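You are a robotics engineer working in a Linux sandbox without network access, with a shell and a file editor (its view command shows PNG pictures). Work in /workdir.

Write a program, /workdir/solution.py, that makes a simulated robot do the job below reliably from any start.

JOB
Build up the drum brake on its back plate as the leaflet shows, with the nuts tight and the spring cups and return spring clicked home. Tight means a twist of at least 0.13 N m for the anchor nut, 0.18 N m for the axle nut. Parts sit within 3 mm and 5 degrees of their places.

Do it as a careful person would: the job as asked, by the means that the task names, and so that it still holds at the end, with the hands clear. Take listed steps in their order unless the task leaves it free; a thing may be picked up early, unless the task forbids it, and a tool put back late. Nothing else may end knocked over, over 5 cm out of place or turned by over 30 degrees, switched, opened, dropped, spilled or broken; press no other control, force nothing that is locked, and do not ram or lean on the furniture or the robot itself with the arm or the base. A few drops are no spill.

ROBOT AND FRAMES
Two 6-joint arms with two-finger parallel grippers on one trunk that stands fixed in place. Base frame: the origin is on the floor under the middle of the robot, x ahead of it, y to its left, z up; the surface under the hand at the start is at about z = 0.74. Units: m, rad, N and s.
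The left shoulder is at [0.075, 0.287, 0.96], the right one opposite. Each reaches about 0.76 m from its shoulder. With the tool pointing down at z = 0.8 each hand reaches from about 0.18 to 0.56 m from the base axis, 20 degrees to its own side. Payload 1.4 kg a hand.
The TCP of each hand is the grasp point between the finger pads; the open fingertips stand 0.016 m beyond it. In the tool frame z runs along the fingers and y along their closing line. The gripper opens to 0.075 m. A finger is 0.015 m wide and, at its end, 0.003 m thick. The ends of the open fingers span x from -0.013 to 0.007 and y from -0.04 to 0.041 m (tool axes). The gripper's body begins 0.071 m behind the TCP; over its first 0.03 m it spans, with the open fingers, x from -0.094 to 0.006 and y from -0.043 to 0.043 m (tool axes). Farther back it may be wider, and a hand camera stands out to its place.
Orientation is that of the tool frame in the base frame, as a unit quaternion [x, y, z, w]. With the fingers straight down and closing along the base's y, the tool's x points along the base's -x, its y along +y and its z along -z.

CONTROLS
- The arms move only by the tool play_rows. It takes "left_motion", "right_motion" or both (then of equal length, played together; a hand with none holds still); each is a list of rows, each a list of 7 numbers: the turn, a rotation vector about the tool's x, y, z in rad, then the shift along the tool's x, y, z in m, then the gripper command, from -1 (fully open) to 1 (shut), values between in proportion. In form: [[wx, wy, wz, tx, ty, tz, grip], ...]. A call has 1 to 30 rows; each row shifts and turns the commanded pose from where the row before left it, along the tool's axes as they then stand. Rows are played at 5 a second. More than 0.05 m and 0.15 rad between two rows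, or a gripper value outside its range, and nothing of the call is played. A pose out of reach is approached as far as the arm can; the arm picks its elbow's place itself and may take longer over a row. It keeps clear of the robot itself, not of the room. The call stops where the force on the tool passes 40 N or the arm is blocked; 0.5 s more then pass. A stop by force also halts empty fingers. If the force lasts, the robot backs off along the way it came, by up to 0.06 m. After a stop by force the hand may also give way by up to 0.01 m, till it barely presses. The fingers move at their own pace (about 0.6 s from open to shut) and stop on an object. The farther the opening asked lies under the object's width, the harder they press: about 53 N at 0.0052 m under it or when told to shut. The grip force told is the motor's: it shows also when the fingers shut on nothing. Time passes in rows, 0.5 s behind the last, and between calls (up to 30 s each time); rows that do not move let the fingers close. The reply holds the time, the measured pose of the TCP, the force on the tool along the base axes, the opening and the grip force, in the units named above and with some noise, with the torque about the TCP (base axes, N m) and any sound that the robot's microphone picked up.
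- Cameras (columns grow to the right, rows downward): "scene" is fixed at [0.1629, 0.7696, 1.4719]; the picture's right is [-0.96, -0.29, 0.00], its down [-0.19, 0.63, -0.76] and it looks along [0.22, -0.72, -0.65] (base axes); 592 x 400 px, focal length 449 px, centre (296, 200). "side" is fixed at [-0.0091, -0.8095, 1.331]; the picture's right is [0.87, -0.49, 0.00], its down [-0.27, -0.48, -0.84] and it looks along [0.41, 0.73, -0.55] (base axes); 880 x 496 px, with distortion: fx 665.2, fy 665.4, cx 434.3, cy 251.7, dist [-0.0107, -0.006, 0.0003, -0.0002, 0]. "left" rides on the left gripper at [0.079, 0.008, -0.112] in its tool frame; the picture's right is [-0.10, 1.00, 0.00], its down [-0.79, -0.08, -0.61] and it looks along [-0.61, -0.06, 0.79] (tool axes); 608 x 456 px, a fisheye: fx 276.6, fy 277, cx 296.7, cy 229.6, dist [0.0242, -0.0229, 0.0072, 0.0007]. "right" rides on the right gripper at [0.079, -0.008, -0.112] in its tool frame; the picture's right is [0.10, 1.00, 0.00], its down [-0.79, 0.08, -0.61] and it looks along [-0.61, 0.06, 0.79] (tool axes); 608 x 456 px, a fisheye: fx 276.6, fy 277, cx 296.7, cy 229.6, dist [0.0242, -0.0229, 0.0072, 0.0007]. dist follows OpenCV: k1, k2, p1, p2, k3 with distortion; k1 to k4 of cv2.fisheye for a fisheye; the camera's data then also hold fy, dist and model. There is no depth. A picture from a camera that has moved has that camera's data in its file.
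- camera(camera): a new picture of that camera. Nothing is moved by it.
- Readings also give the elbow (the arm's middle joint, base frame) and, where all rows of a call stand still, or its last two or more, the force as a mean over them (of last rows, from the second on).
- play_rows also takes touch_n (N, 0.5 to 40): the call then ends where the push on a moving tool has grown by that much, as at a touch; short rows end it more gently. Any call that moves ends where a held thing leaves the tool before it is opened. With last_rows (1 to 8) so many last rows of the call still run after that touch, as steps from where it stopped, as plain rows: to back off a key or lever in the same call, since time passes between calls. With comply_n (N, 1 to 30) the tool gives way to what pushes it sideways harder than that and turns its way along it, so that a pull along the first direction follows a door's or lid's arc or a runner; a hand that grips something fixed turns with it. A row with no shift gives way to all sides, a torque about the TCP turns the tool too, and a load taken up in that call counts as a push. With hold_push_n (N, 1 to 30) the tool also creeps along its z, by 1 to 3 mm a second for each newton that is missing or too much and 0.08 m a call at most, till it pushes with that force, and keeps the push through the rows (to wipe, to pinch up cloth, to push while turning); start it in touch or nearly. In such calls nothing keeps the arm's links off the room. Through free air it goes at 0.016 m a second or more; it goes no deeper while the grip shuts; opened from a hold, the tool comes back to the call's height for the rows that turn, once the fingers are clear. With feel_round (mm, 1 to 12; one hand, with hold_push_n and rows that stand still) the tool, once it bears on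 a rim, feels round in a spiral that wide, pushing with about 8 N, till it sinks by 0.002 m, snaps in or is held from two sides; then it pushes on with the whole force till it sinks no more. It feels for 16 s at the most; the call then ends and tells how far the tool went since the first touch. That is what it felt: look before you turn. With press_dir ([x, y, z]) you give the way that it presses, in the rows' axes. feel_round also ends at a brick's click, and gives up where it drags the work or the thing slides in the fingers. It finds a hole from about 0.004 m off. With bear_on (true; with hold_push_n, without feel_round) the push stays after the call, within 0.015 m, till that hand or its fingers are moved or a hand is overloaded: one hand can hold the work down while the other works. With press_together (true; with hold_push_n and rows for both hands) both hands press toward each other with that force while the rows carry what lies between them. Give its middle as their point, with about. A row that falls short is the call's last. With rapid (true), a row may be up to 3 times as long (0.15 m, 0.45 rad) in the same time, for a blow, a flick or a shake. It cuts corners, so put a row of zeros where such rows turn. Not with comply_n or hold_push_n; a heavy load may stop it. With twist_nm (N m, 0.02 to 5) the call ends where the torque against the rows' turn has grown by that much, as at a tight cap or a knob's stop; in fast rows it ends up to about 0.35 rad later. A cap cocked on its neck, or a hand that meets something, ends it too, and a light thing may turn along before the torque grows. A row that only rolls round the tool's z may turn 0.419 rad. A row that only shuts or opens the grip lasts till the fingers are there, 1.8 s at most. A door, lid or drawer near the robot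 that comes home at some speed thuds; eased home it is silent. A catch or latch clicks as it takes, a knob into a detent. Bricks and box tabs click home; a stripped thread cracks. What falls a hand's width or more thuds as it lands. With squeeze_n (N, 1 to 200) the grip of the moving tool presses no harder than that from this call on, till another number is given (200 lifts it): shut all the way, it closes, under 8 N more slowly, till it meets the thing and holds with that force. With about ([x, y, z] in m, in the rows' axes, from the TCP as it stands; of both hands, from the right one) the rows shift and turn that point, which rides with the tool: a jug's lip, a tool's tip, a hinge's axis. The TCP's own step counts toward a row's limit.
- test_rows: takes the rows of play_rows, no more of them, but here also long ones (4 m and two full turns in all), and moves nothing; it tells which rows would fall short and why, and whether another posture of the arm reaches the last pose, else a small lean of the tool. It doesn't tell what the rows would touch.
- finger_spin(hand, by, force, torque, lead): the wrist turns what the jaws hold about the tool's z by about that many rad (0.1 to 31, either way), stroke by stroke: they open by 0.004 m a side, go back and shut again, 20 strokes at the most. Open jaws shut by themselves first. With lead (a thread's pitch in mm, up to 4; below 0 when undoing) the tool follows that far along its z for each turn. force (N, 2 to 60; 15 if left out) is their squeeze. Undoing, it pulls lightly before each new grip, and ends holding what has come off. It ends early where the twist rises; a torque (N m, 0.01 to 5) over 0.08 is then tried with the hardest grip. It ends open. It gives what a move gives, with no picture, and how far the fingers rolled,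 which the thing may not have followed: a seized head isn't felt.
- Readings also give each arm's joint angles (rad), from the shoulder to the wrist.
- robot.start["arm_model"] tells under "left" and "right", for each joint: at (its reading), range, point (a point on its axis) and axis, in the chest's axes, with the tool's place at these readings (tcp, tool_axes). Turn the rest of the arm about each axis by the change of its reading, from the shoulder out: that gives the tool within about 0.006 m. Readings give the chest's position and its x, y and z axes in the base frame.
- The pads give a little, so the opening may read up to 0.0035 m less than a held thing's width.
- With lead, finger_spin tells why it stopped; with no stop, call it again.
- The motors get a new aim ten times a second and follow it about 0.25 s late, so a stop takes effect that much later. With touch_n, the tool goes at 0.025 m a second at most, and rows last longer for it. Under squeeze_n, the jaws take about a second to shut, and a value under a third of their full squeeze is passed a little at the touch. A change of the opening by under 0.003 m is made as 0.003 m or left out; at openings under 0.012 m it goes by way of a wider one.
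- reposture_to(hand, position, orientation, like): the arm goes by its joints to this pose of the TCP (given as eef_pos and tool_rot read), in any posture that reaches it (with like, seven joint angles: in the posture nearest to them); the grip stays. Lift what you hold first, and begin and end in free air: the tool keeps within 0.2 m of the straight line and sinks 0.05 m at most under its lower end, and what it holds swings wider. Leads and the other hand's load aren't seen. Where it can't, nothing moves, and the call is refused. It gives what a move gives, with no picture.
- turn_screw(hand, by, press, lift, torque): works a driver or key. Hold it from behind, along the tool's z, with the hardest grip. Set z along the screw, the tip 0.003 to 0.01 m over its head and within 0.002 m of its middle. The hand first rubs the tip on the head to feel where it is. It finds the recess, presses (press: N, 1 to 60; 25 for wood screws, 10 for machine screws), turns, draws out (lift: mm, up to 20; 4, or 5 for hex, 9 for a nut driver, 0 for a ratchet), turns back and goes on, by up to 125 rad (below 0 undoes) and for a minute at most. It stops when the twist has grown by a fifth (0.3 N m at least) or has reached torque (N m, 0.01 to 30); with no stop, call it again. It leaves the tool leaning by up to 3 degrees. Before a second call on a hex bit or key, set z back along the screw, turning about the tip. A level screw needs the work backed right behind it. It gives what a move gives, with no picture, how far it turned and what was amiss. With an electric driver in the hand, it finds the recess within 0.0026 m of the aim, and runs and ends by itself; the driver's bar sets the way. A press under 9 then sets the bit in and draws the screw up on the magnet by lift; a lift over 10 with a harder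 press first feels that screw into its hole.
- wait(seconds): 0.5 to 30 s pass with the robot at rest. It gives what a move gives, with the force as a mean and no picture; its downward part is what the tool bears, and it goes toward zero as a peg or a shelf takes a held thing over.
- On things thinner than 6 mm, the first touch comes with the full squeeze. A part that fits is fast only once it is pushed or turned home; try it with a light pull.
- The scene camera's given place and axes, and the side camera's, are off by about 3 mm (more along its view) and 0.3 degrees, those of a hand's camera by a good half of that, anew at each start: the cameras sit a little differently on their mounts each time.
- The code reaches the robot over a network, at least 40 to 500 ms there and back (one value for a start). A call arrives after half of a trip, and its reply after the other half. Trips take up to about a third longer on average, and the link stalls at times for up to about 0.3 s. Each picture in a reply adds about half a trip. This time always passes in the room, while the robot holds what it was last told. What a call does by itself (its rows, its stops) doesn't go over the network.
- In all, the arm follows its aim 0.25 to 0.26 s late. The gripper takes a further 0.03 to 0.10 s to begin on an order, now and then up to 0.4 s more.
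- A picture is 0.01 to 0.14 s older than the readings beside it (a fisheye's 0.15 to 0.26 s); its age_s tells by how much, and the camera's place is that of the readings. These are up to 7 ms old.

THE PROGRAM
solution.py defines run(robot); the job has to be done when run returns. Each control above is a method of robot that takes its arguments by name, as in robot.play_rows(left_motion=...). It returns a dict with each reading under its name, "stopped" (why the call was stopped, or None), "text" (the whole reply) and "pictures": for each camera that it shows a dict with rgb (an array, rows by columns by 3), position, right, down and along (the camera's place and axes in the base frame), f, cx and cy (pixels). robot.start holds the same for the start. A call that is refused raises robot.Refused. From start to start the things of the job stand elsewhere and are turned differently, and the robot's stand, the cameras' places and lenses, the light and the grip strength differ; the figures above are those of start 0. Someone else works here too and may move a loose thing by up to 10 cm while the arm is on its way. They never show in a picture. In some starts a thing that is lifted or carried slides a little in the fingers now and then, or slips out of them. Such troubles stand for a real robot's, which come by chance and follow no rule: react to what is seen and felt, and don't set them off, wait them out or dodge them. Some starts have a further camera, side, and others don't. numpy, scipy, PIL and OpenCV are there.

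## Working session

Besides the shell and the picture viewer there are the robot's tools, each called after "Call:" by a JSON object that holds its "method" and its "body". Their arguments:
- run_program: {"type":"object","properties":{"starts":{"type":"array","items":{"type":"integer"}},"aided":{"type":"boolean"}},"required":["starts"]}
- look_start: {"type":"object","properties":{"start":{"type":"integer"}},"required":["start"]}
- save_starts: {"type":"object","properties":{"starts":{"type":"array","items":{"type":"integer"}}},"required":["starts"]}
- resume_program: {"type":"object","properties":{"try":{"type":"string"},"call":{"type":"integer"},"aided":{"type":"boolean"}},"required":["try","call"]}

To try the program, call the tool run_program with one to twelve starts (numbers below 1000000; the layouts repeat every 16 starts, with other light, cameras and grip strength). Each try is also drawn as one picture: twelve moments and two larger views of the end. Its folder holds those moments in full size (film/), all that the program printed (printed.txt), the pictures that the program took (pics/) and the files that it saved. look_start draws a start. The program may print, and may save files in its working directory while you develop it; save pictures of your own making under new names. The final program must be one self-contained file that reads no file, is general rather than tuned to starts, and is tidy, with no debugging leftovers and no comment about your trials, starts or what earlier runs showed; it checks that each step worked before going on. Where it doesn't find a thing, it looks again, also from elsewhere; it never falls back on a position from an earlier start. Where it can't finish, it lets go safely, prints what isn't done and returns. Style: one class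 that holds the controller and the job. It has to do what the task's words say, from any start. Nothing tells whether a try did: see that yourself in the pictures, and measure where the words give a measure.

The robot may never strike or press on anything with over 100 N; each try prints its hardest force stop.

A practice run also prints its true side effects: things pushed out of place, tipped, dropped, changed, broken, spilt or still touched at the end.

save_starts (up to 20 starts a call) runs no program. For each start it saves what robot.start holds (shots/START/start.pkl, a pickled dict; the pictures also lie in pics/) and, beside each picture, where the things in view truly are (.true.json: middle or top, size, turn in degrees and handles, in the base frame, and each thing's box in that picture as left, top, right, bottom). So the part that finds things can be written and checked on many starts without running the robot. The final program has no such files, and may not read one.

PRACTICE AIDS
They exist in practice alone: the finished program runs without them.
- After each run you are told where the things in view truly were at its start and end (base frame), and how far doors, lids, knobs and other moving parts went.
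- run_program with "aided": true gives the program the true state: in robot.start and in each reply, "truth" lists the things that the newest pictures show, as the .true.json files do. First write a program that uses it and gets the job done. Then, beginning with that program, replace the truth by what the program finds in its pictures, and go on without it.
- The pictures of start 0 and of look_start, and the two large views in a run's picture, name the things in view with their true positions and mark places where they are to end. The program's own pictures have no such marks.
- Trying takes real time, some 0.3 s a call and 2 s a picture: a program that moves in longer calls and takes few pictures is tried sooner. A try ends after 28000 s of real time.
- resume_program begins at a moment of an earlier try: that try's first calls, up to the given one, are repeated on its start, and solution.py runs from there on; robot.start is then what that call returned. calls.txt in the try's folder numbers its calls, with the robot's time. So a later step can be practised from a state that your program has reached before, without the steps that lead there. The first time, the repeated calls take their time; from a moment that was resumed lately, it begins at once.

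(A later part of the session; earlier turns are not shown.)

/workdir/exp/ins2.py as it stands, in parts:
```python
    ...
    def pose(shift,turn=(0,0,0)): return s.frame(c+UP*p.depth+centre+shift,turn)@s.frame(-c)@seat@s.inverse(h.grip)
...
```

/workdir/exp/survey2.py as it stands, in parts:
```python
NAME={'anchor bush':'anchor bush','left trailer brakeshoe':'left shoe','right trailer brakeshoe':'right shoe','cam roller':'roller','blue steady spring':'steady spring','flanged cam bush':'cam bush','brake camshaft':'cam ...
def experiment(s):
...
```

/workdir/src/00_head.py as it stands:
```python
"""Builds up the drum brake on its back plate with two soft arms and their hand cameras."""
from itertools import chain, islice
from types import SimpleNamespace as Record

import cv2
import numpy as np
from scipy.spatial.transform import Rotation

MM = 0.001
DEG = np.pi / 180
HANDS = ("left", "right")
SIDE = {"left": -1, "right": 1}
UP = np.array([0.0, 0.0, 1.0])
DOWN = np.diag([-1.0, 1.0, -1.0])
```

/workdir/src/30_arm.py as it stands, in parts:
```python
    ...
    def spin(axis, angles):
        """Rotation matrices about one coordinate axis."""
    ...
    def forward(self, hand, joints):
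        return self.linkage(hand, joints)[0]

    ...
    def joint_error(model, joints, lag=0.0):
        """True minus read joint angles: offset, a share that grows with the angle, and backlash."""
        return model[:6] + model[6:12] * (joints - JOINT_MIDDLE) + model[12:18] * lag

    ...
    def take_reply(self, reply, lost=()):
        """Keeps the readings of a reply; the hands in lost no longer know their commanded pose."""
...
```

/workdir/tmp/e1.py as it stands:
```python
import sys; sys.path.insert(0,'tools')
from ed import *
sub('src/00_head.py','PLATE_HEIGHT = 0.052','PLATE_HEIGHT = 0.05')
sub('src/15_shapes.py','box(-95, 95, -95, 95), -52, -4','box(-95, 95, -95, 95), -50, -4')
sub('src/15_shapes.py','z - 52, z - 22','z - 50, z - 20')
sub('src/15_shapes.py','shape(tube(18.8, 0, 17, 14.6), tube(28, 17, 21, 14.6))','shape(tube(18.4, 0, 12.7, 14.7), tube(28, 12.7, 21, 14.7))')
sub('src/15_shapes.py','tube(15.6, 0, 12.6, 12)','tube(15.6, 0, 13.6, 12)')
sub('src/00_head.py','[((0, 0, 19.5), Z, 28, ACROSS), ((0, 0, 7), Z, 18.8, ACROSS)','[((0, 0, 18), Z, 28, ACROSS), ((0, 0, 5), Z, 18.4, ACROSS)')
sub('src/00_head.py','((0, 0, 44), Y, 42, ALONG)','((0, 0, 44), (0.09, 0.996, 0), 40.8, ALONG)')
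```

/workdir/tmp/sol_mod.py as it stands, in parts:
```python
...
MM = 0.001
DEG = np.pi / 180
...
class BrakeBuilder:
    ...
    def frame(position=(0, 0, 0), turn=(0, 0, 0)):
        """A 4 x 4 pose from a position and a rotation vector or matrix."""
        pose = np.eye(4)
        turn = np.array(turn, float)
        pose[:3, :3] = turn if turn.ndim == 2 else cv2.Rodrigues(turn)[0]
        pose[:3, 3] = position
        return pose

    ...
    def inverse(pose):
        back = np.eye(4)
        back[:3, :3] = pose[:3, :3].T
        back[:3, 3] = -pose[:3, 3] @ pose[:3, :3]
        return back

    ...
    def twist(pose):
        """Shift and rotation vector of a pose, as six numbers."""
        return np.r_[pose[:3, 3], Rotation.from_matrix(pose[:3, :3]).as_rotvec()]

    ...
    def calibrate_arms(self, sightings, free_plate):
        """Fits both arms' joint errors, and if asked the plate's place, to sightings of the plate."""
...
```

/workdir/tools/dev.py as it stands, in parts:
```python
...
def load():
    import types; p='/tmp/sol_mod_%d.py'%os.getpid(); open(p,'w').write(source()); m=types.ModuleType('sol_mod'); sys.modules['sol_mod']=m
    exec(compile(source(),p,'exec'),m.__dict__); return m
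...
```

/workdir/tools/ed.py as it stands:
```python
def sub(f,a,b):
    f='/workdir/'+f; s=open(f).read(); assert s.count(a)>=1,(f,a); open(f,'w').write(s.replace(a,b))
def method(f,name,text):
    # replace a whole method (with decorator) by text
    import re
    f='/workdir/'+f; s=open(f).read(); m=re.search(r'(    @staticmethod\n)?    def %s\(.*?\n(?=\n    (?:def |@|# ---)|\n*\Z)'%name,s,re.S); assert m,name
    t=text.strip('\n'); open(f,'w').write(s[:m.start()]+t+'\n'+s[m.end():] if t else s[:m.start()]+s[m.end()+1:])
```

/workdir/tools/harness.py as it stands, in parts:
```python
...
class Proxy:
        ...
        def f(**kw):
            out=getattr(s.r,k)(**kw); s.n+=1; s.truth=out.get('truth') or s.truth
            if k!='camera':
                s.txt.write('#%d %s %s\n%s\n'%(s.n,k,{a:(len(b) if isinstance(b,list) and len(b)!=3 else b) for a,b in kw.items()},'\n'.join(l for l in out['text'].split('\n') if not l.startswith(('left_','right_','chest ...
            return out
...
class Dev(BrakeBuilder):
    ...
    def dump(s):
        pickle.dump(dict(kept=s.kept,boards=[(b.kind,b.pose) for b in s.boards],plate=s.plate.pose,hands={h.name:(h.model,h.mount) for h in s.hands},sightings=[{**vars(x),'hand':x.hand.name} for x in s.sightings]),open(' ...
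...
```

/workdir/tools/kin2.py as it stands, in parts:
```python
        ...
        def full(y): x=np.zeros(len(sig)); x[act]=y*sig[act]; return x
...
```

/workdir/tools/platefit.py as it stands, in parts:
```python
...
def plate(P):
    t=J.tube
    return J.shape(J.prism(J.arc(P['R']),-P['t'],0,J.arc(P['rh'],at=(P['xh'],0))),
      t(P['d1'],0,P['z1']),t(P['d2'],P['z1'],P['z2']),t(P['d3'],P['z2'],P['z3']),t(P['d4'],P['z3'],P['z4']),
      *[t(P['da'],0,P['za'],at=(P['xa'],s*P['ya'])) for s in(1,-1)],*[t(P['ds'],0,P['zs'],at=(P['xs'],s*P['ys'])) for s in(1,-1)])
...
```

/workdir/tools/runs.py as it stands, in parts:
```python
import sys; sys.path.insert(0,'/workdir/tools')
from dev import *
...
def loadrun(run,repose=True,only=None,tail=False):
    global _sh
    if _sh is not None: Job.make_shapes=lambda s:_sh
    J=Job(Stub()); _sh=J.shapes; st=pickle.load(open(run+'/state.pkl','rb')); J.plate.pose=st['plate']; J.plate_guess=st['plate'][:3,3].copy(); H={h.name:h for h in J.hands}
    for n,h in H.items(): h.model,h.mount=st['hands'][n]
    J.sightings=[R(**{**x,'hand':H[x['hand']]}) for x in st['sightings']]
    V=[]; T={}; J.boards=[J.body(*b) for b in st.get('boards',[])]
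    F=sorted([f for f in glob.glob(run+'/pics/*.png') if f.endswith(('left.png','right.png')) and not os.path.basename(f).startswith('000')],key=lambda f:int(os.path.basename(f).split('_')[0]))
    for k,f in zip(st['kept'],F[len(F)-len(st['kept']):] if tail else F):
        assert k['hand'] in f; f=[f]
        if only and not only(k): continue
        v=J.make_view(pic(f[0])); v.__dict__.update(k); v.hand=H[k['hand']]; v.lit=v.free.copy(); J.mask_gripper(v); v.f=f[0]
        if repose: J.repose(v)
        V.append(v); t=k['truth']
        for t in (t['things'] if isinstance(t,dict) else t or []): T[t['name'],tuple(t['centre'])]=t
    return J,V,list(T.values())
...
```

View /workdir/runs/017_start33/film.png

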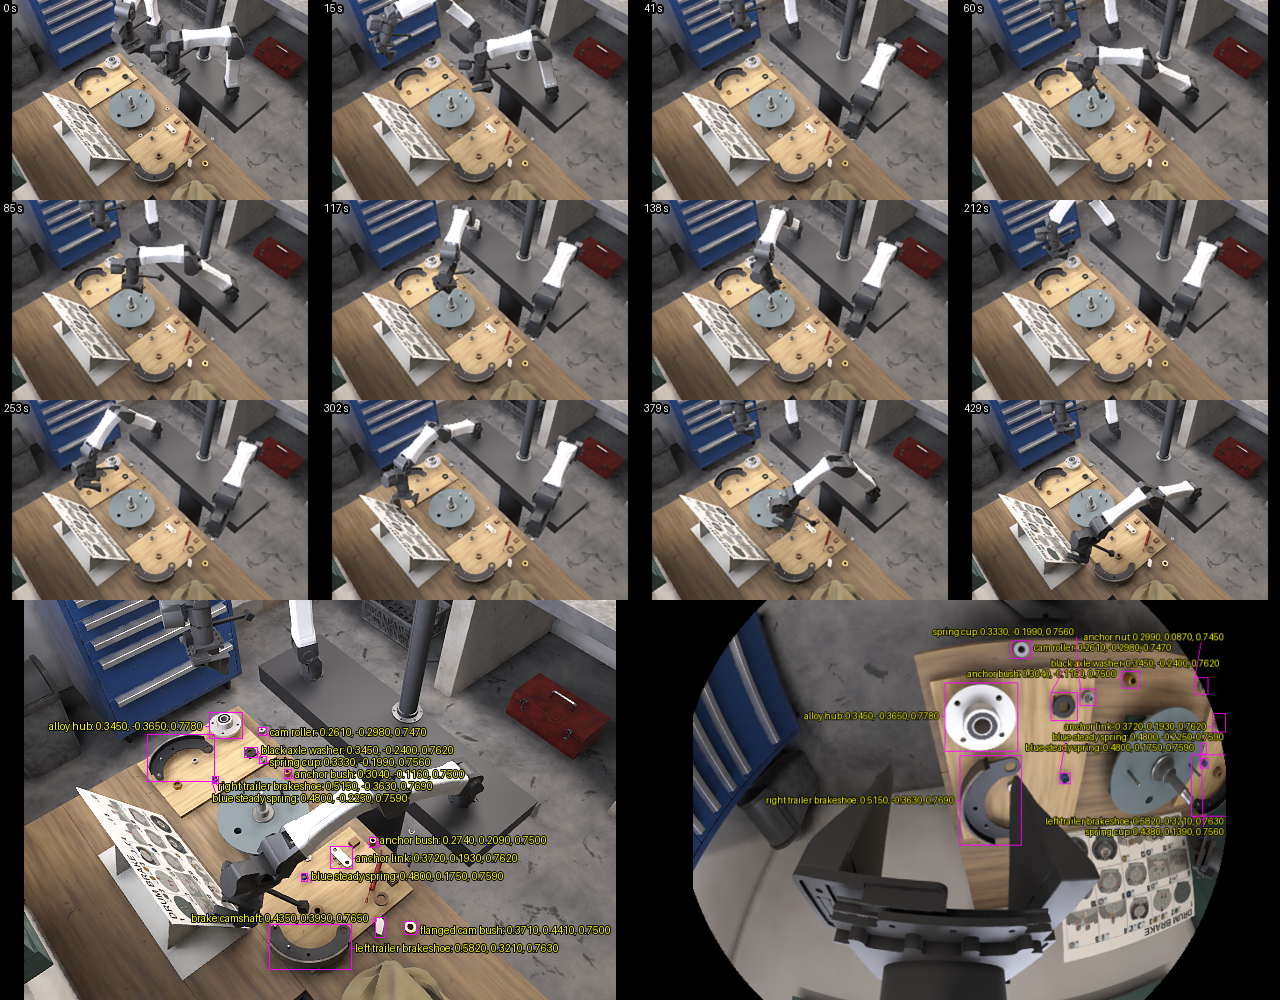

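```bash
cd /workdir && for d in runs/017_start*; do echo $d $(stat -c %y $d/log.txt | cut -c12-19) $(tail -1 $d/log.txt); done; awk '{print $3}' tmp/mem.txt | tr '\n' ' '; for s in 40 45 46; do echo == $s; grep -E "plate|board|mount|calibrated" runs/017_start$s/log.txt | cut -d' ' -f4- | cut -c1-170 | awk 'NR<=5 || /board/' ; grep calibrated runs/017_start$s/log.txt | tail -3 | cut -c1-200; done; grep -E "stopped" runs/017_start36/log.txt
```

```text
runs/017_start32 22:01:28 145 360 768 end 360 91.5
runs/017_start33 22:02:38 161 429 776 end 429 96.7
runs/017_start34 22:01:32 136 348 712 end 348 86.7
runs/017_start35 21:57:58 139 348 616 end 348 83.9
runs/017_start36 22:00:40 140 339 722 end 339 86.3
runs/017_start37 22:01:50 139 401 744 end 401 82.4
runs/017_start39 21:59:13 142 357 690 end 357 81.3
runs/017_start40 22:02:32 185 495 889 end 495 107
runs/017_start41 22:02:12 158 456 826 end 456 88.8
runs/017_start44 21:56:53 132 361 564 end 361 82.1
runs/017_start45 22:01:49 158 378 789 end 378 98.9
runs/017_start46 22:01:42 153 367 725 end 367 87.6
371 346 352 353 342 341 448 679 732 856 1180 1195 1346 1783 1873 1957 2207 2121 2326 2273 2179 2286 2436 2502 2407 2328 2309 2306 2374 2397 2375 2371 2352 2326 2194 2020 1835 1773 1635 1633 1639 1467 1470 1462 1453 1449 1316 1319 1099 768 628 489 371 387 == 40
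plate 93.9 [0.5026 -0.0795 0.7917]
mount left [-1.03 -0.22 1.86] 0.622
mount right [0.42 -1.78 0.85] 0.594
calibrated 1 0.251 [0.4842 -0.0838 0.7906 -0.0379] [0.00 0.00 0.00 0.00 0.00 0.00] [-2.88 2.39 -1.56 9.37 -2.50 -2.14]
calibrated 2 0.137 [0.4855 -0.0849 0.7906 -0.0339] [1.88 -0.70 1.06 1.36 0.70 -2.67] [-3.13 2.53 -1.76 9.43 -2.56 -2.61]
board 0.162 [0.60 280.03 -40.00 -0.00 -0.00 2.88]
board 0.249 [-21.40 -278.73 -40.00 0.00 -0.00 -15.49]
board 0.157 [0.03 280.10 -40.00 0.00 -0.00 -0.34]
board 0.24 [-21.45 -279.25 -40.00 0.00 -0.00 -16.28]
board 0.168 [-0.52 280.09 -40.00 0.00 -0.00 -0.16]
board 0.239 [-21.44 -279.36 -40.00 0.00 0.00 -15.93]
61 144 182 calibrated 21 9.03 [0.4768 -0.0937 0.7968 -0.0564] [3.03 -0.78 -0.24 2.85 0.75 -2.77] [-3.55 -0.58 1.52 9.21 -2.47 -1.76]
61 144 203 calibrated 25 15.3 [0.4768 -0.0937 0.7968 -0.0564] [2.91 -0.75 -0.14 2.63 0.58 -2.85] [-3.48 -0.51 1.41 9.23 -2.33 -1.69]
61 144 210 calibrated 25 13.3 [0.4768 -0.0937 0.7968 -0.0563] [2.88 -0.76 -0.09 2.63 0.55 -2.87] [-3.49 -0.38 1.22 9.42 -2.33 -1.73]
== 45
plate 87 [0.5484 -0.0259 0.7913]
mount left [0.58 -0.41 -2.73] 0.582
mount right [0.86 0.85 -1.66] 0.6
calibrated 1 0.0146 [0.5548 -0.0225 0.7916 -0.0157] [0.00 0.00 0.00 0.00 0.00 0.00] [1.26 -1.07 1.21 -1.52 1.97 -2.74]
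calibrated 2 0.0355 [0.5616 -0.0303 0.792 -0.0336] [-0.03 -1.62 1.92 -3.78 -2.16 0.20] [0.26 -0.52 0.25 -1.10 1.98 -2.72]
board 0.235 [0.76 280.82 -40.00 0.00 0.00 -5.60]
board 0.241 [-0.25 -282.31 -40.00 -0.00 0.00 0.73]
board 0.216 [0.82 279.82 -40.00 0.00 0.00 -5.42]
board 0.175 [-0.67 -282.22 -40.00 -0.00 0.00 -1.12]
board 0.211 [0.95 279.21 -40.00 0.00 0.00 -4.86]
board 0.177 [-0.90 -282.39 -40.00 -0.00 -0.00 -3.28]
52 108 152 calibrated 21 9.23 [0.565 -0.0395 0.7925 -0.021] [0.87 -0.03 -0.90 -2.40 -1.12 1.67] [-1.09 -0.76 0.47 -1.10 0.65 -4.40]
52 108 176 calibrated 25 19.9 [0.565 -0.0395 0.7925 -0.021] [0.74 0.19 -1.20 -2.26 -1.36 1.52] [-0.99 -0.39 -0.10 -0.53 0.87 -4.19]
52 108 191 calibrated 25 20.4 [0.565 -0.0395 0.7925 -0.021] [0.76 0.14 -1.00 -2.54 -1.42 1.53] [-0.93 -0.32 -0.19 -0.47 0.98 -4.12]
== 46
plate 68.2 [0.5512 -0.0718 0.7918]
mount left [-0.88 0.21 1.28] 0.66
mount right [0.72 -2.54 1.83] 0.564
calibrated 1 0.0221 [0.5476 -0.0694 0.7915 0.0143] [0.59 0.36 -0.01 3.15 2.63 -1.89] [0.00 0.00 0.00 0.00 0.00 0.00]
calibrated 2 0.0365 [0.5531 -0.0651 0.7917 0.025] [-0.00 0.82 -0.79 3.47 2.64 -1.87] [1.84 -1.38 1.60 -1.74 1.17 -0.87]
board 0.26 [1.73 280.42 -40.00 -0.00 0.00 -2.64]
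board 0.204 [-19.98 -296.56 -40.00 -0.00 -0.00 13.01]
board 0.25 [1.20 279.93 -40.00 -0.00 0.00 -3.30]
board 0.17 [-19.92 -295.84 -40.00 -0.00 -0.00 7.79]
board 0.254 [0.81 279.64 -40.00 -0.00 -0.00 -1.99]
board 0.178 [-19.98 -295.70 -40.00 -0.00 -0.00 2.64]
60 141 175 calibrated 20 9.17 [0.5546 -0.0598 0.7918 0.0288] [-0.70 0.58 -0.62 3.68 2.53 -2.23] [2.14 -0.14 -0.52 -0.53 1.08 -0.73]
60 141 212 calibrated 26 21.1 [0.5546 -0.0598 0.7918 0.0288] [-0.85 0.63 -0.55 3.52 2.30 -2.37] [2.26 -0.01 -0.69 -0.39 1.38 -0.47]
60 141 234 calibrated 26 22 [0.5546 -0.0598 0.7918 0.0288] [-0.80 0.64 -0.47 3.45 2.31 -2.27] [2.28 0.06 -0.80 -0.33 1.40 -0.48]
97 261 631 stopped stopped in row 8 (left hand): the arm was blocked (arm near the robot's body); the commanded pose is now the measured one
```

```bash
cd /workdir && sed -i "s#'src/00_head.py'#'src/05_class.py'#" tmp/e1.py && python tmp/e1.py && grep -E " (sight|calibrated) " runs/017_start40/log.txt | head -50 | cut -d' ' -f4- | cut -c1-170
```

```text
sight right 0.45 486 [30.72 -4.97 8.74] [-10.39 -3.05 -0.20]
calibrated 1 0.251 [0.4842 -0.0838 0.7906 -0.0379] [0.00 0.00 0.00 0.00 0.00 0.00] [-2.88 2.39 -1.56 9.37 -2.50 -2.14]
sight left 0.427 531 [5.61 0.78 8.83] [-1.60 3.21 -3.25]
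calibrated 2 0.137 [0.4855 -0.0849 0.7906 -0.0339] [1.88 -0.70 1.06 1.36 0.70 -2.67] [-3.13 2.53 -1.76 9.43 -2.56 -2.61]
sight right 0.448 419 [-2.74 -0.49 -3.41] [-0.5494 -0.2487 -0.0498]
calibrated 3 0.548 [0.4788 -0.0898 0.791 -0.0484] [2.64 -1.09 1.56 1.24 0.66 -2.73] [-3.10 0.69 1.18 8.59 -2.46 -1.83]
sight left 0.436 436 [-1.11 0.62 -0.60] [-0.0073 0.0045 -0.1155]
calibrated 4 0.405 [0.4776 -0.0877 0.7911 -0.0419] [2.56 -1.80 2.69 0.83 0.83 -2.50] [-2.82 0.67 1.18 8.61 -2.47 -1.92]
sight right 0.408 610 [1.06 0.57 0.75] [0.0025 0.0583 -0.1774]
calibrated 5 0.996 [0.478 -0.088 0.7911 -0.0414] [2.58 -1.69 2.53 0.88 0.85 -2.46] [-2.98 0.66 1.21 8.55 -2.56 -2.04]
sight right 0.429 416 [-1.50 0.62 0.50] [0.0101 -0.0715 0.0582]
calibrated 6 1.76 [0.4774 -0.0892 0.7911 -0.043] [2.72 -1.61 2.40 0.94 0.86 -2.42] [-3.05 0.35 1.63 8.37 -2.55 -2.03]
sight left 0.411 336 [-3.01 0.26 2.15] [-0.1946 0.233 0.3615]
calibrated 7 2.57 [0.479 -0.0928 0.7909 -0.0507] [2.83 -0.53 0.80 1.60 0.68 -2.67] [-3.53 0.33 1.71 8.32 -2.56 -2.08]
sight right 0.497 125 [0.30 0.49 -2.00] [-0.1114 0.3403 0.1902]
calibrated 8 2.5 [0.4779 -0.0935 0.791 -0.0532] [2.94 -0.60 0.89 1.57 0.67 -2.70] [-3.59 -0.04 2.28 8.12 -2.53 -2.00]
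sight right 0.411 312 [-1.80 -3.85 -1.29] [-0.243 0.3497 -0.0082]
calibrated 9 3.07 [0.4768 -0.0939 0.7914 -0.0558] [3.02 -0.71 0.95 1.62 0.66 -2.76] [-3.59 -0.38 2.56 8.08 -2.49 -1.84]
sight left 0.438 167 [0.21 -1.51 -1.92] [-0.2719 -0.2641 -0.1965]
calibrated 10 3.62 [0.4761 -0.0926 0.7918 -0.0527] [2.96 -1.10 1.44 1.47 0.71 -2.68] [-3.41 -0.39 2.50 8.15 -2.49 -1.83]
sight left 0.339 241 [-4.81 -0.37 0.51] [0.188 0.5185 0.6286]
calibrated 11 4.21 [0.4766 -0.094 0.7917 -0.0551] [2.94 -0.63 0.69 1.81 0.50 -2.76] [-3.60 -0.42 2.57 8.12 -2.49 -1.87]
sight right 0.431 282 [-2.55 0.07 -0.07] [-0.0317 0.1976 0.2483]
calibrated 12 4.7 [0.4762 -0.0947 0.7917 -0.0562] [3.03 -0.59 0.62 1.84 0.50 -2.74] [-3.63 -0.57 2.77 8.05 -2.45 -1.86]
sight left 0.462 201 [-0.6485 -0.1035 0.6793] [0.0151 0.0055 0.3552]
calibrated 13 4.9 [0.4762 -0.0946 0.7918 -0.0562] [2.99 -0.63 0.62 1.86 0.45 -2.73] [-3.63 -0.56 2.75 8.07 -2.45 -1.86]
calibrated 13 4.9 [0.4762 -0.0946 0.7918 -0.0562] [2.99 -0.63 0.62 1.86 0.45 -2.73] [-3.63 -0.56 2.75 8.07 -2.45 -1.86]
sight right 0.449 485 [-0.4871 -0.7755 0.2354] [-0.0238 -0.0861 0.0291]
sight left 0.427 531 [1.42 0.08 0.31] [0.097 -0.0138 -0.1725]
sight right 0.448 419 [0.9023 -0.6293 -0.1397] [-0.0732 -0.1442 -0.006]
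sight left 0.436 436 [0.2344 0.6306 -0.2264] [0.1438 -0.1288 -0.2091]
sight right 0.408 610 [0.7059 0.4195 0.2006] [0.0741 0.0286 -0.1049]
sight right 0.429 416 [0.122 0.9745 0.5417] [0.1311 -0.0728 0.0366]
sight left 0.411 336 [-1.10 0.26 0.82] [-0.0882 0.0219 -0.0438]
sight right 0.489 125 [-0.39 0.13 -1.05] [-0.0025 0.1086 0.0413]
sight right 0.411 312 [-0.95 -2.92 -0.36] [-0.3156 0.1584 0.0218]
sight left 0.436 167 [0.14 -1.03 -1.71] [-0.1602 -0.2353 -0.3344]
sight left 0.339 241 [-2.97 0.24 0.19] [0.0509 0.3728 0.3267]
sight right 0.43 282 [-1.87 -0.04 0.01] [0.0133 0.1741 0.1975]
sight left 0.462 201 [-0.5913 0.0786 0.4554] [-0.0271 0.0132 0.2416]
calibrated 13 4.83 [0.4761 -0.0948 0.7918 -0.0566] [3.01 -0.61 0.59 1.88 0.44 -2.74] [-3.65 -0.62 2.83 8.03 -2.46 -1.86]
sight left 0.394 592 [0.21 -1.41 1.55] [-0.1278 -0.7147 -0.7517]
sight left 0.414 599 [1.49 1.24 0.97] [-0.0319 -0.0434 -0.5336]
sight left 0.481 251 [1.12 -0.19 -0.29] [0.4064 -0.4956 -0.3976]
sight left 0.478 600 [1.91 1.40 2.32] [0.6124 0.0945 0.094]
sight right 0.393 564 [1.34 1.04 1.27] [0.3375 -0.0285 -0.2252]
sight right 0.43 621 [0.24 1.51 -1.19] [-0.5915 -0.2448 -0.2561]
sight right 0.441 557 [-0.54 8.17 5.26] [0.5582 0.1368 0.0041]
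sight right 0.38 583 [-0.95 1.14 1.71] [-0.1287 -0.2717 -0.0195]
calibrated 21 9.03 [0.4768 -0.0937 0.7968 -0.0564] [3.03 -0.78 -0.24 2.85 0.75 -2.77] [-3.55 -0.58 1.52 9.21 -2.47 -1.76]
```

```bash
cd /workdir && cat > tmp/t50.py <<'EOF'
import sys; sys.path.insert(0,'/workdir/tools')
from runs import *
def trueplate(T):
    sp=[t['centre'] for t in T if t['name']=='blue steady spring']; l=max(sp,key=lambda c:c[1]); return np.array([l[0]-.025,l[1]-.2,.79])
for run in sys.argv[1:]:
    J,V,T=loadrun('runs/'+run,only=lambda k:False); st=pickle.load(open('runs/'+run+'/state.pkl','rb'))
    T=[x for k in st['kept'][:18] for x in (k['truth']['things'] if isinstance(k['truth'],dict) else k['truth'])]
    P=trueplate(T); J.verbose=True; print(run,'true',P,'est',J.plate.pose[:3,3],np.round(J.twist(J.plate.pose)[5]/DEG,1))
    J.plate_guess=P.copy(); J.calibrate_arms(J.sightings,True); J.calibrate_arms(J.sightings,True)
    J.plate.pose=J.frame(P); J.calibrate_arms(J.sightings,False);J.calibrate_arms(J.sightings,False)
    for h in J.hands:
        q=np.array([0.3,0.5,1.5,1.2,1.57,0]); a=J.forward(h,q); b=J.forward(h,q+J.joint_error(h.model,q)); print('   ',h.name,J.twist(J.inverse(a)@b)*np.repeat([1000,1/DEG],3),h.model[6:]/DEG)
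EOF
export OMP_NUM_THREADS=1 OPENBLAS_NUM_THREADS=1; python tmp/t50.py 017_start40 017_start45 017_start46 017_start32 | cut -c1-220
```

```text
017_start40 true [ 0.505 -0.075  0.79 ] est [ 0.477 -0.094  0.797] -3.2
calibrated 25 11.534 [ 0.477 -0.095  0.795 -0.056] [ 3.054 -0.546 -0.001  2.373  0.549 -2.718] [-3.691 -0.487  1.681  9.02  -2.355 -1.914]
calibrated 25 11.534 [ 0.477 -0.095  0.795 -0.056] [ 3.054 -0.546 -0.001  2.372  0.549 -2.718] [-3.691 -0.487  1.681  9.02  -2.355 -1.914]
calibrated 25 73.209 [ 0.505 -0.075  0.79  -0.   ] [-0.014  1.316 -1.629  2.194  0.496 -2.564] [ -2.712   8.675 -11.414  13.253  -2.791  -4.113]
calibrated 25 73.176 [ 0.505 -0.075  0.79  -0.   ] [-0.014  1.316 -1.629  2.194  0.496 -2.564] [ -2.712   8.676 -11.416  13.254  -2.791  -4.113]
    left [ 1.95   3.489 -0.504 -0.455  1.796  2.556] [-0.369  0.221  0.247 -0.261  0.158 -0.32  -0.145 -0.135 -0.076 -0.088 -0.141 -0.062]
    right [  7.126 -10.651  -3.404  -3.569  10.464  -1.148] [-0.747 -0.821  1.082 -0.108  0.151 -0.144 -0.199 -0.263 -0.153 -0.17  -0.205 -0.211]
017_start45 true [ 0.555 -0.025  0.79 ] est [ 0.565 -0.039  0.792] -1.2
calibrated 25 17.756 [ 0.566 -0.039  0.79  -0.015] [ 0.737  0.091 -0.236 -3.253 -1.358  1.825] [-0.985 -0.06  -0.008 -1.022  0.863 -4.465]
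calibrated 25 17.756 [ 0.566 -0.039  0.79  -0.015] [ 0.737  0.091 -0.236 -3.253 -1.358  1.825] [-0.985 -0.06  -0.008 -1.022  0.863 -4.465]
calibrated 25 68.581 [ 0.555 -0.025  0.79   0.   ] [-0.315 -4.091  5.781 -5.298 -1.418  1.641] [ 0.894 -1.053  1.491 -1.448  1.152 -3.553]
calibrated 25 68.58 [ 0.555 -0.025  0.79   0.   ] [-0.315 -4.091  5.781 -5.298 -1.418  1.641] [ 0.894 -1.053  1.491 -1.448  1.152 -3.553]
    left [ 3.022 -3.542  1.076  1.48  -3.783 -1.906] [ 1.098  0.953 -1.222 -0.003 -0.193  0.162 -0.156 -0.058 -0.173 -0.021 -0.241 -0.157]
    right [-0.131 -0.82  -0.822  1.234 -1.295 -4.433] [ 0.259  1.253  0.205 -0.315 -0.519  0.145 -0.035 -0.04  -0.135 -0.045 -0.022 -0.27 ]
017_start46 true [ 0.555 -0.075  0.79 ] est [ 0.555 -0.06   0.792] 1.7
calibrated 26 20.222 [ 0.555 -0.058  0.79   0.036] [-0.912  0.179  0.732  2.702  2.336 -2.006] [ 2.406  0.252 -0.676 -0.718  1.317 -0.699]
calibrated 26 20.222 [ 0.555 -0.058  0.79   0.036] [-0.912  0.179  0.732  2.702  2.336 -2.006] [ 2.406  0.252 -0.676 -0.718  1.317 -0.699]
calibrated 26 48.065 [ 0.555 -0.075  0.79   0.   ] [ 0.558  3.438 -4.322  4.644  2.257 -2.566] [ 0.746 -1.646  2.102 -1.666  1.396 -0.376]
calibrated 26 48.066 [ 0.555 -0.075  0.79   0.   ] [ 0.558  3.438 -4.322  4.644  2.257 -2.566] [ 0.746 -1.646  2.102 -1.666  1.396 -0.376]
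    left [ 0.868  5.249 -0.294 -2.223  3.773  3.191] [-0.98   0.037  0.394 -0.098  0.163 -0.582 -0.126 -0.16  -0.101 -0.107 -0.025 -0.127]
    right [ 1.649  0.016 -1.022  1.435 -1.427 -1.104] [ 0.462  0.673 -0.294 -0.396 -0.454  0.169 -0.289 -0.13  -0.114 -0.029 -0.071 -0.138]
017_start32 true [ 0.405 -0.025  0.79 ] est [ 0.406 -0.036  0.792] -1.5
calibrated 21 13.221 [ 0.407 -0.037  0.79  -0.024] [ 0.745 -0.215  0.122 -1.839 -1.493  4.161] [-1.418 -0.208  0.724  1.028  0.517 -1.431]
calibrated 21 13.221 [ 0.407 -0.037  0.79  -0.024] [ 0.745 -0.215  0.122 -1.839 -1.493  4.161] [-1.418 -0.208  0.724  1.028  0.517 -1.431]
calibrated 21 29.384 [ 0.405 -0.025  0.79  -0.   ] [-0.504 -2.452  3.506 -2.985 -1.378  4.363] [ 0.122  1.095 -1.181  1.559  0.545 -1.348]
calibrated 21 29.385 [ 0.405 -0.025  0.79  -0.   ] [-0.504 -2.452  3.506 -2.985 -1.378  4.363] [ 0.122  1.095 -1.181  1.559  0.545 -1.348]
    left [ 2.128 -4.405  0.201  1.482 -2.173 -4.838] [ 0.817  0.954 -0.791 -0.496 -0.267  0.156 -0.132 -0.083 -0.068 -0.101 -0.169 -0.061]
    right [ 1.275 -1.902  0.088  0.538  1.326 -1.475] [-0.347  0.503  0.298 -0.267 -0.234  0.052 -0.187 -0.186 -0.117 -0.049 -0.114 -0.321]
```

```bash
cd /workdir && cat > tmp/t51.py <<'EOF'
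import sys; sys.path.insert(0,'/workdir/tools')
from runs import *
from scipy.optimize import least_squares
from scipy.spatial.transform import Rotation as Rot
def data(run):
    J,V,T=loadrun('runs/'+run,only=lambda k:False); st=pickle.load(open('runs/'+run+'/state.pkl','rb'))
    T=[x for k in st['kept'][:18] for x in (k['truth']['things'] if isinstance(k['truth'],dict) else k['truth'])]
    l=max([t['centre'] for t in T if t['name']=='blue steady spring'],key=lambda c:c[1]); return J,np.array([l[0]-.025,l[1]-.2,.79])
def fit(J,h,P,variant):
    own=[s for s in J.sightings if s.hand is h]; q=np.array([s.joints for s in own]); lag=np.array([s.lag for s in own]); C=J.frame(P)@np.array([s.camera for s in own]); W=np.array([s.whiten for s in own])
    mean=np.r_[np.zeros(6),0,.8,-.5,0,0,0,np.full(6,-.17)]*DEG; sp=np.r_[np.full(6,5.),.2,.5,.5,.4,.4,.2,np.full(6,.08)]*DEG
    def res(x):
        m=mean+x[:18]*sp; e=x[18:]; qt=q+J.joint_error(m,q,lag); T=J.forward(h,qt); T0=J.forward(h,q)
        if 'base' in variant: T[:,:3,3]+=e[0:3]*.02
        if 'tool' in variant: T[:,:3,3]+=T[:,:3,:3]@(e[3:6]*.02)
        if 'yaw' in variant: T[:,:3,3]+=J.spin(2,h.side*qt[:,0])@(e[6:9]*.02)
        if 'scale' in variant: T[:,:3,3]+=(T0-T)[:,:3,3]*(e[9]*.5+.5)
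        if 'rot' in variant: T=T@J.frame(turn=e[10:13]*3*DEG)
        if 'wrist' in variant: T[:,:3,3]+=J.spin(2,h.side*qt[:,0])@J.spin(1,qt[:,1]+qt[:,2]+qt[:,3]-np.pi)@(e[13:16]*.02)
        if 'fore' in variant: T[:,:3,3]+=J.spin(2,h.side*qt[:,0])@J.spin(1,qt[:,1]+qt[:,2]-np.pi/2)@(e[16:19]*.02)
        g=np.linalg.inv(C)@T@h.mount; g=np.c_[g[:,:3,3],Rot.from_matrix(g[:,:3,:3]).as_rotvec()]
        return np.r_[np.einsum('nij,nj->ni',W,g).ravel(),x]
    r=least_squares(res,np.zeros(18+19),loss='soft_l1',f_scale=2,max_nfev=15); f=res(r.x); n=len(own)
    return np.median((f[:6*n].reshape(-1,6)**2).sum(1)),2*r.cost,(mean+r.x[:18]*sp)[:6]/DEG,r.x[18:]
if __name__=='__main__':
  for run in sys.argv[1:]:
    J,P=data(run)
    for h in J.hands:
        out=[]
        for v in ([],['base'],['tool'],['yaw'],['scale'],['rot'],['wrist'],['fore']):
            m,c,o,e=fit(J,h,P,v); out.append('%s %.0f/%.0f'%(''.join(v),m,c))
        print(run,h.name,len([s for s in J.sightings if s.hand is h]),' | '.join(out))
EOF
python tmp/t51.py 017_start40 017_start45 017_start46 017_start32 017_start33 017_start36
```

```text
017_start40 left 13  23/305 | base 16/216 | tool 20/300 | yaw 18/282 | scale 18/305 | rot 20/302 | wrist 18/292 | fore 19/281
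017_start40 right 12  401/1603 | base 8/143 | tool 519/1558 | yaw 249/1376 | scale 409/1631 | rot 288/1544 | wrist 178/1408 | fore 155/1327
017_start45 left 13  90/757 | base 16/221 | tool 56/629 | yaw 45/490 | scale 93/777 | rot 113/772 | wrist 77/611 | fore 43/519
017_start45 right 12  46/425 | base 22/284 | tool 41/392 | yaw 30/336 | scale 39/419 | rot 38/378 | wrist 26/332 | fore 29/343
017_start46 left 13  60/545 | base 23/263 | tool 73/517 | yaw 61/494 | scale 65/545 | rot 71/534 | wrist 66/506 | fore 63/496
017_start46 right 13  28/354 | base 16/195 | tool 28/317 | yaw 21/282 | scale 25/354 | rot 27/321 | wrist 21/297 | fore 21/295
017_start32 left 11  41/347 | base 10/110 | tool 33/285 | yaw 21/275 | scale 47/348 | rot 39/295 | wrist 26/267 | fore 26/300
017_start32 right 10  22/242 | base 20/203 | tool 26/232 | yaw 23/231 | scale 23/241 | rot 23/230 | wrist 26/237 | fore 23/225
017_start33 left 12  21/236 | base 10/113 | tool 18/222 | yaw 18/228 | scale 20/234 | rot 14/215 | wrist 17/226 | fore 18/229
017_start33 right 11  21/287 | base 11/187 | tool 20/265 | yaw 16/230 | scale 14/271 | rot 21/275 | wrist 16/241 | fore 16/226
017_start36 left 12  28/287 | base 20/196 | tool 28/286 | yaw 21/266 | scale 25/285 | rot 29/274 | wrist 22/272 | fore 21/267
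017_start36 right 13  14/204 | base 12/157 | tool 14/195 | yaw 12/191 | scale 15/203 | rot 16/199 | wrist 16/196 | fore 11/192
```

```bash
cd /workdir && cat > tmp/t52.py <<'EOF'
import sys; sys.path.insert(0,'/workdir/tmp')
from t51 import *
rows=[]
for s in (32,33,34,35,36,37,39,40,41,44,45,46):
    J,P=data('017_start%d'%s); st=pickle.load(open('shots/%d/start.pkl'%(s%16),'rb')); J.take_reply(st)
    for h in J.hands:
        m,c,o,e=fit(J,h,P,['base']); d=(J.forward(h,h.joints+o*DEG)-J.forward(h,h.joints))[:3,3]
        print(s,h.name[0],'%.0f/%.0f'%(m,c),o.round(1),'shift',(e[:3]*20).round(1),'at start',(d/MM+e[:3]*20).round(1)); rows.append((h.side,o,e[:3]*20,h.joints))
pickle.dump(rows,open('tmp/shift.pkl','wb'))
for side in (-1,1):
    O=np.array([r[1] for r in rows if r[0]==side]); E=np.array([r[2] for r in rows if r[0]==side]); h=J.hands[side>0]
    def res(q): return np.array([(J.forward(h,q+o*DEG)-J.forward(h,q))[:3,3]/MM+e for o,e in zip(O,E)]).ravel()
    r=least_squares(lambda q:np.r_[res(q),(q-h.joints)*3],h.joints); print(r.x,J.forward(h,r.x)[:3,3],res(r.x).reshape(-1,3).std(0),res(r.x).reshape(-1,3).mean(0),O.std(0))
EOF
python tmp/t52.py
```

```text
32 l 10/110 [-0.5  0.  -0.2 -1.7 -1.5  4.2] shift [-9.8  4.4 -0.5] at start [-4.6 -5.4  0.4]
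32 r 20/203 [ 0.2  0.1  0.2  1.2  0.5 -1.3] shift [ 4.7  1.2 -0.1] at start [-0.1 -3.1 -0.9]
33 l 10/113 [-1.1 -0.  -0.2  2.1 -3.   1.2] shift [ 5.7  4.3 -4. ] at start [-2.3  5.8 -0.2]
33 r 11/187 [-0.4  0.   0.   2.2  0.3 -0.1] shift [ 6.3  3.4 -1. ] at start [ 1.  -4.4  0.1]
34 l 7/91 [ 0.4  0.2  0.7 -3.2  1.8 -4.2] shift [-11.3  -3.9   6.6] at start [-3.1  7.9  2.2]
34 r 4/55 [ 0.5  0.  -0.2  1.   1.9  2.8] shift [ 1.5 -0.1  0.1] at start [-0.4 -2.5  0.7]
35 l 24/253 [-0.1  0.1 -1.1  5.4 -0.3 -1.3] shift [15.5  0.5 -9.4] at start [-3.2  1.4 -1.3]
35 r 11/129 [-0.2 -0.1 -0.4  2.2  0.4  2.4] shift [ 5.   0.8 -3.3] at start [-2.9  0.1  0.3]
36 l 20/196 [-0.6  0.5  0.2  2.5 -1.3  0.4] shift [7.4 2.2 2.5] at start [-3.2  0.6  2.2]
36 r 12/157 [ 0.5 -0.1 -0.2  2.   1.6  1.4] shift [ 5.2  0.1 -1. ] at start [-2.   4.1  2.2]
37 l 27/302 [-0.1 -0.1  0.8  0.4 -0.2  6.7] shift [2.4 4.9 1.3] at start [-1.9 -0.5 -1.1]
37 r 19/304 [ 0.4 -0.1  0.6 -2.   1.8  3. ] shift [-7.7  0.6  3.3] at start [-0.4  2.2 -0.3]
39 l 17/237 [ 0.   0.   0.2 -1.  -0.6  1.4] shift [-4.5  4.5 -0.2] at start [-0.3  3.5 -1.7]
39 r 8/132 [ 0.1  0.1 -0.1  1.9  1.8 -1.2] shift [ 4.6  5.2 -0.3] at start [ 0.1 -3.6  0.4]
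40 l 16/216 [-0.  -0.1 -0.2  2.1  0.5 -2.6] shift [ 5.6 -2.  -3. ] at start [-2.8  1.8 -0.1]
40 r 8/143 [-0.2 -0.5 -2.4 13.3 -2.3 -1.7] shift [ 41.2  -4.4 -24.8] at start [ -5.4 -20.3  -4.1]
41 l 25/311 [-0.7 -0.  -0.2  2.9 -0.2  0.1] shift [ 8.3 -2.4 -2.9] at start [-3.2 -6.  -0. ]
41 r 6/131 [-0.4  0.5 -0.4  0.7 -0.9 -1.2] shift [-0.3 -0.4  2. ] at start [-1.  -0.2  1.7]
44 l 17/210 [ 0.5  0.3  0.1  1.2  1.8 -3.1] shift [ 4.3 -1.2  1.6] at start [-0.6  4.4  1. ]
44 r 17/274 [-0.2  0.3 -0.2 -1.2 -0.3  0. ] shift [-8.6 -0.2  1.1] at start [-4.3 -4.3  0.1]
45 l 16/221 [-0.3 -0.  -2.  -1.2 -1.4  1.7] shift [-15.6   5.2  -8.7] at start [-3.6  7.3 -2.1]
45 r 22/284 [-0.2  0.2  0.6 -1.9  0.8 -4.6] shift [-8.1  7.   5.3] at start [-0.6  3.4  0.7]
46 l 23/263 [ 0.8 -0.  -1.6  5.4  2.3 -2.3] shift [ 13.8  -2.5 -12. ] at start [-2.2 -5.5 -0.4]
46 r 16/195 [ 0.2  0.2 -0.5 -0.9  1.2 -0.9] shift [-8.4  2.8  1.3] at start [-5.4 -3.8  2.5]
[-0.047  0.421  1.499  1.264  1.428 -0.024] [0.385 0.292 0.937] [0.754 1.091 1.137] [-1.833  1.237 -0.176] [0.52  0.166 0.835 2.594 1.507 3.035]
[ 0.015  0.343  1.654  1.104  1.26  -0.137] [ 0.382 -0.25   0.926] [0.631 0.497 0.829] [-2.06  -0.395  0.049] [0.313 0.232 0.733 3.875 1.217 2.106]
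```

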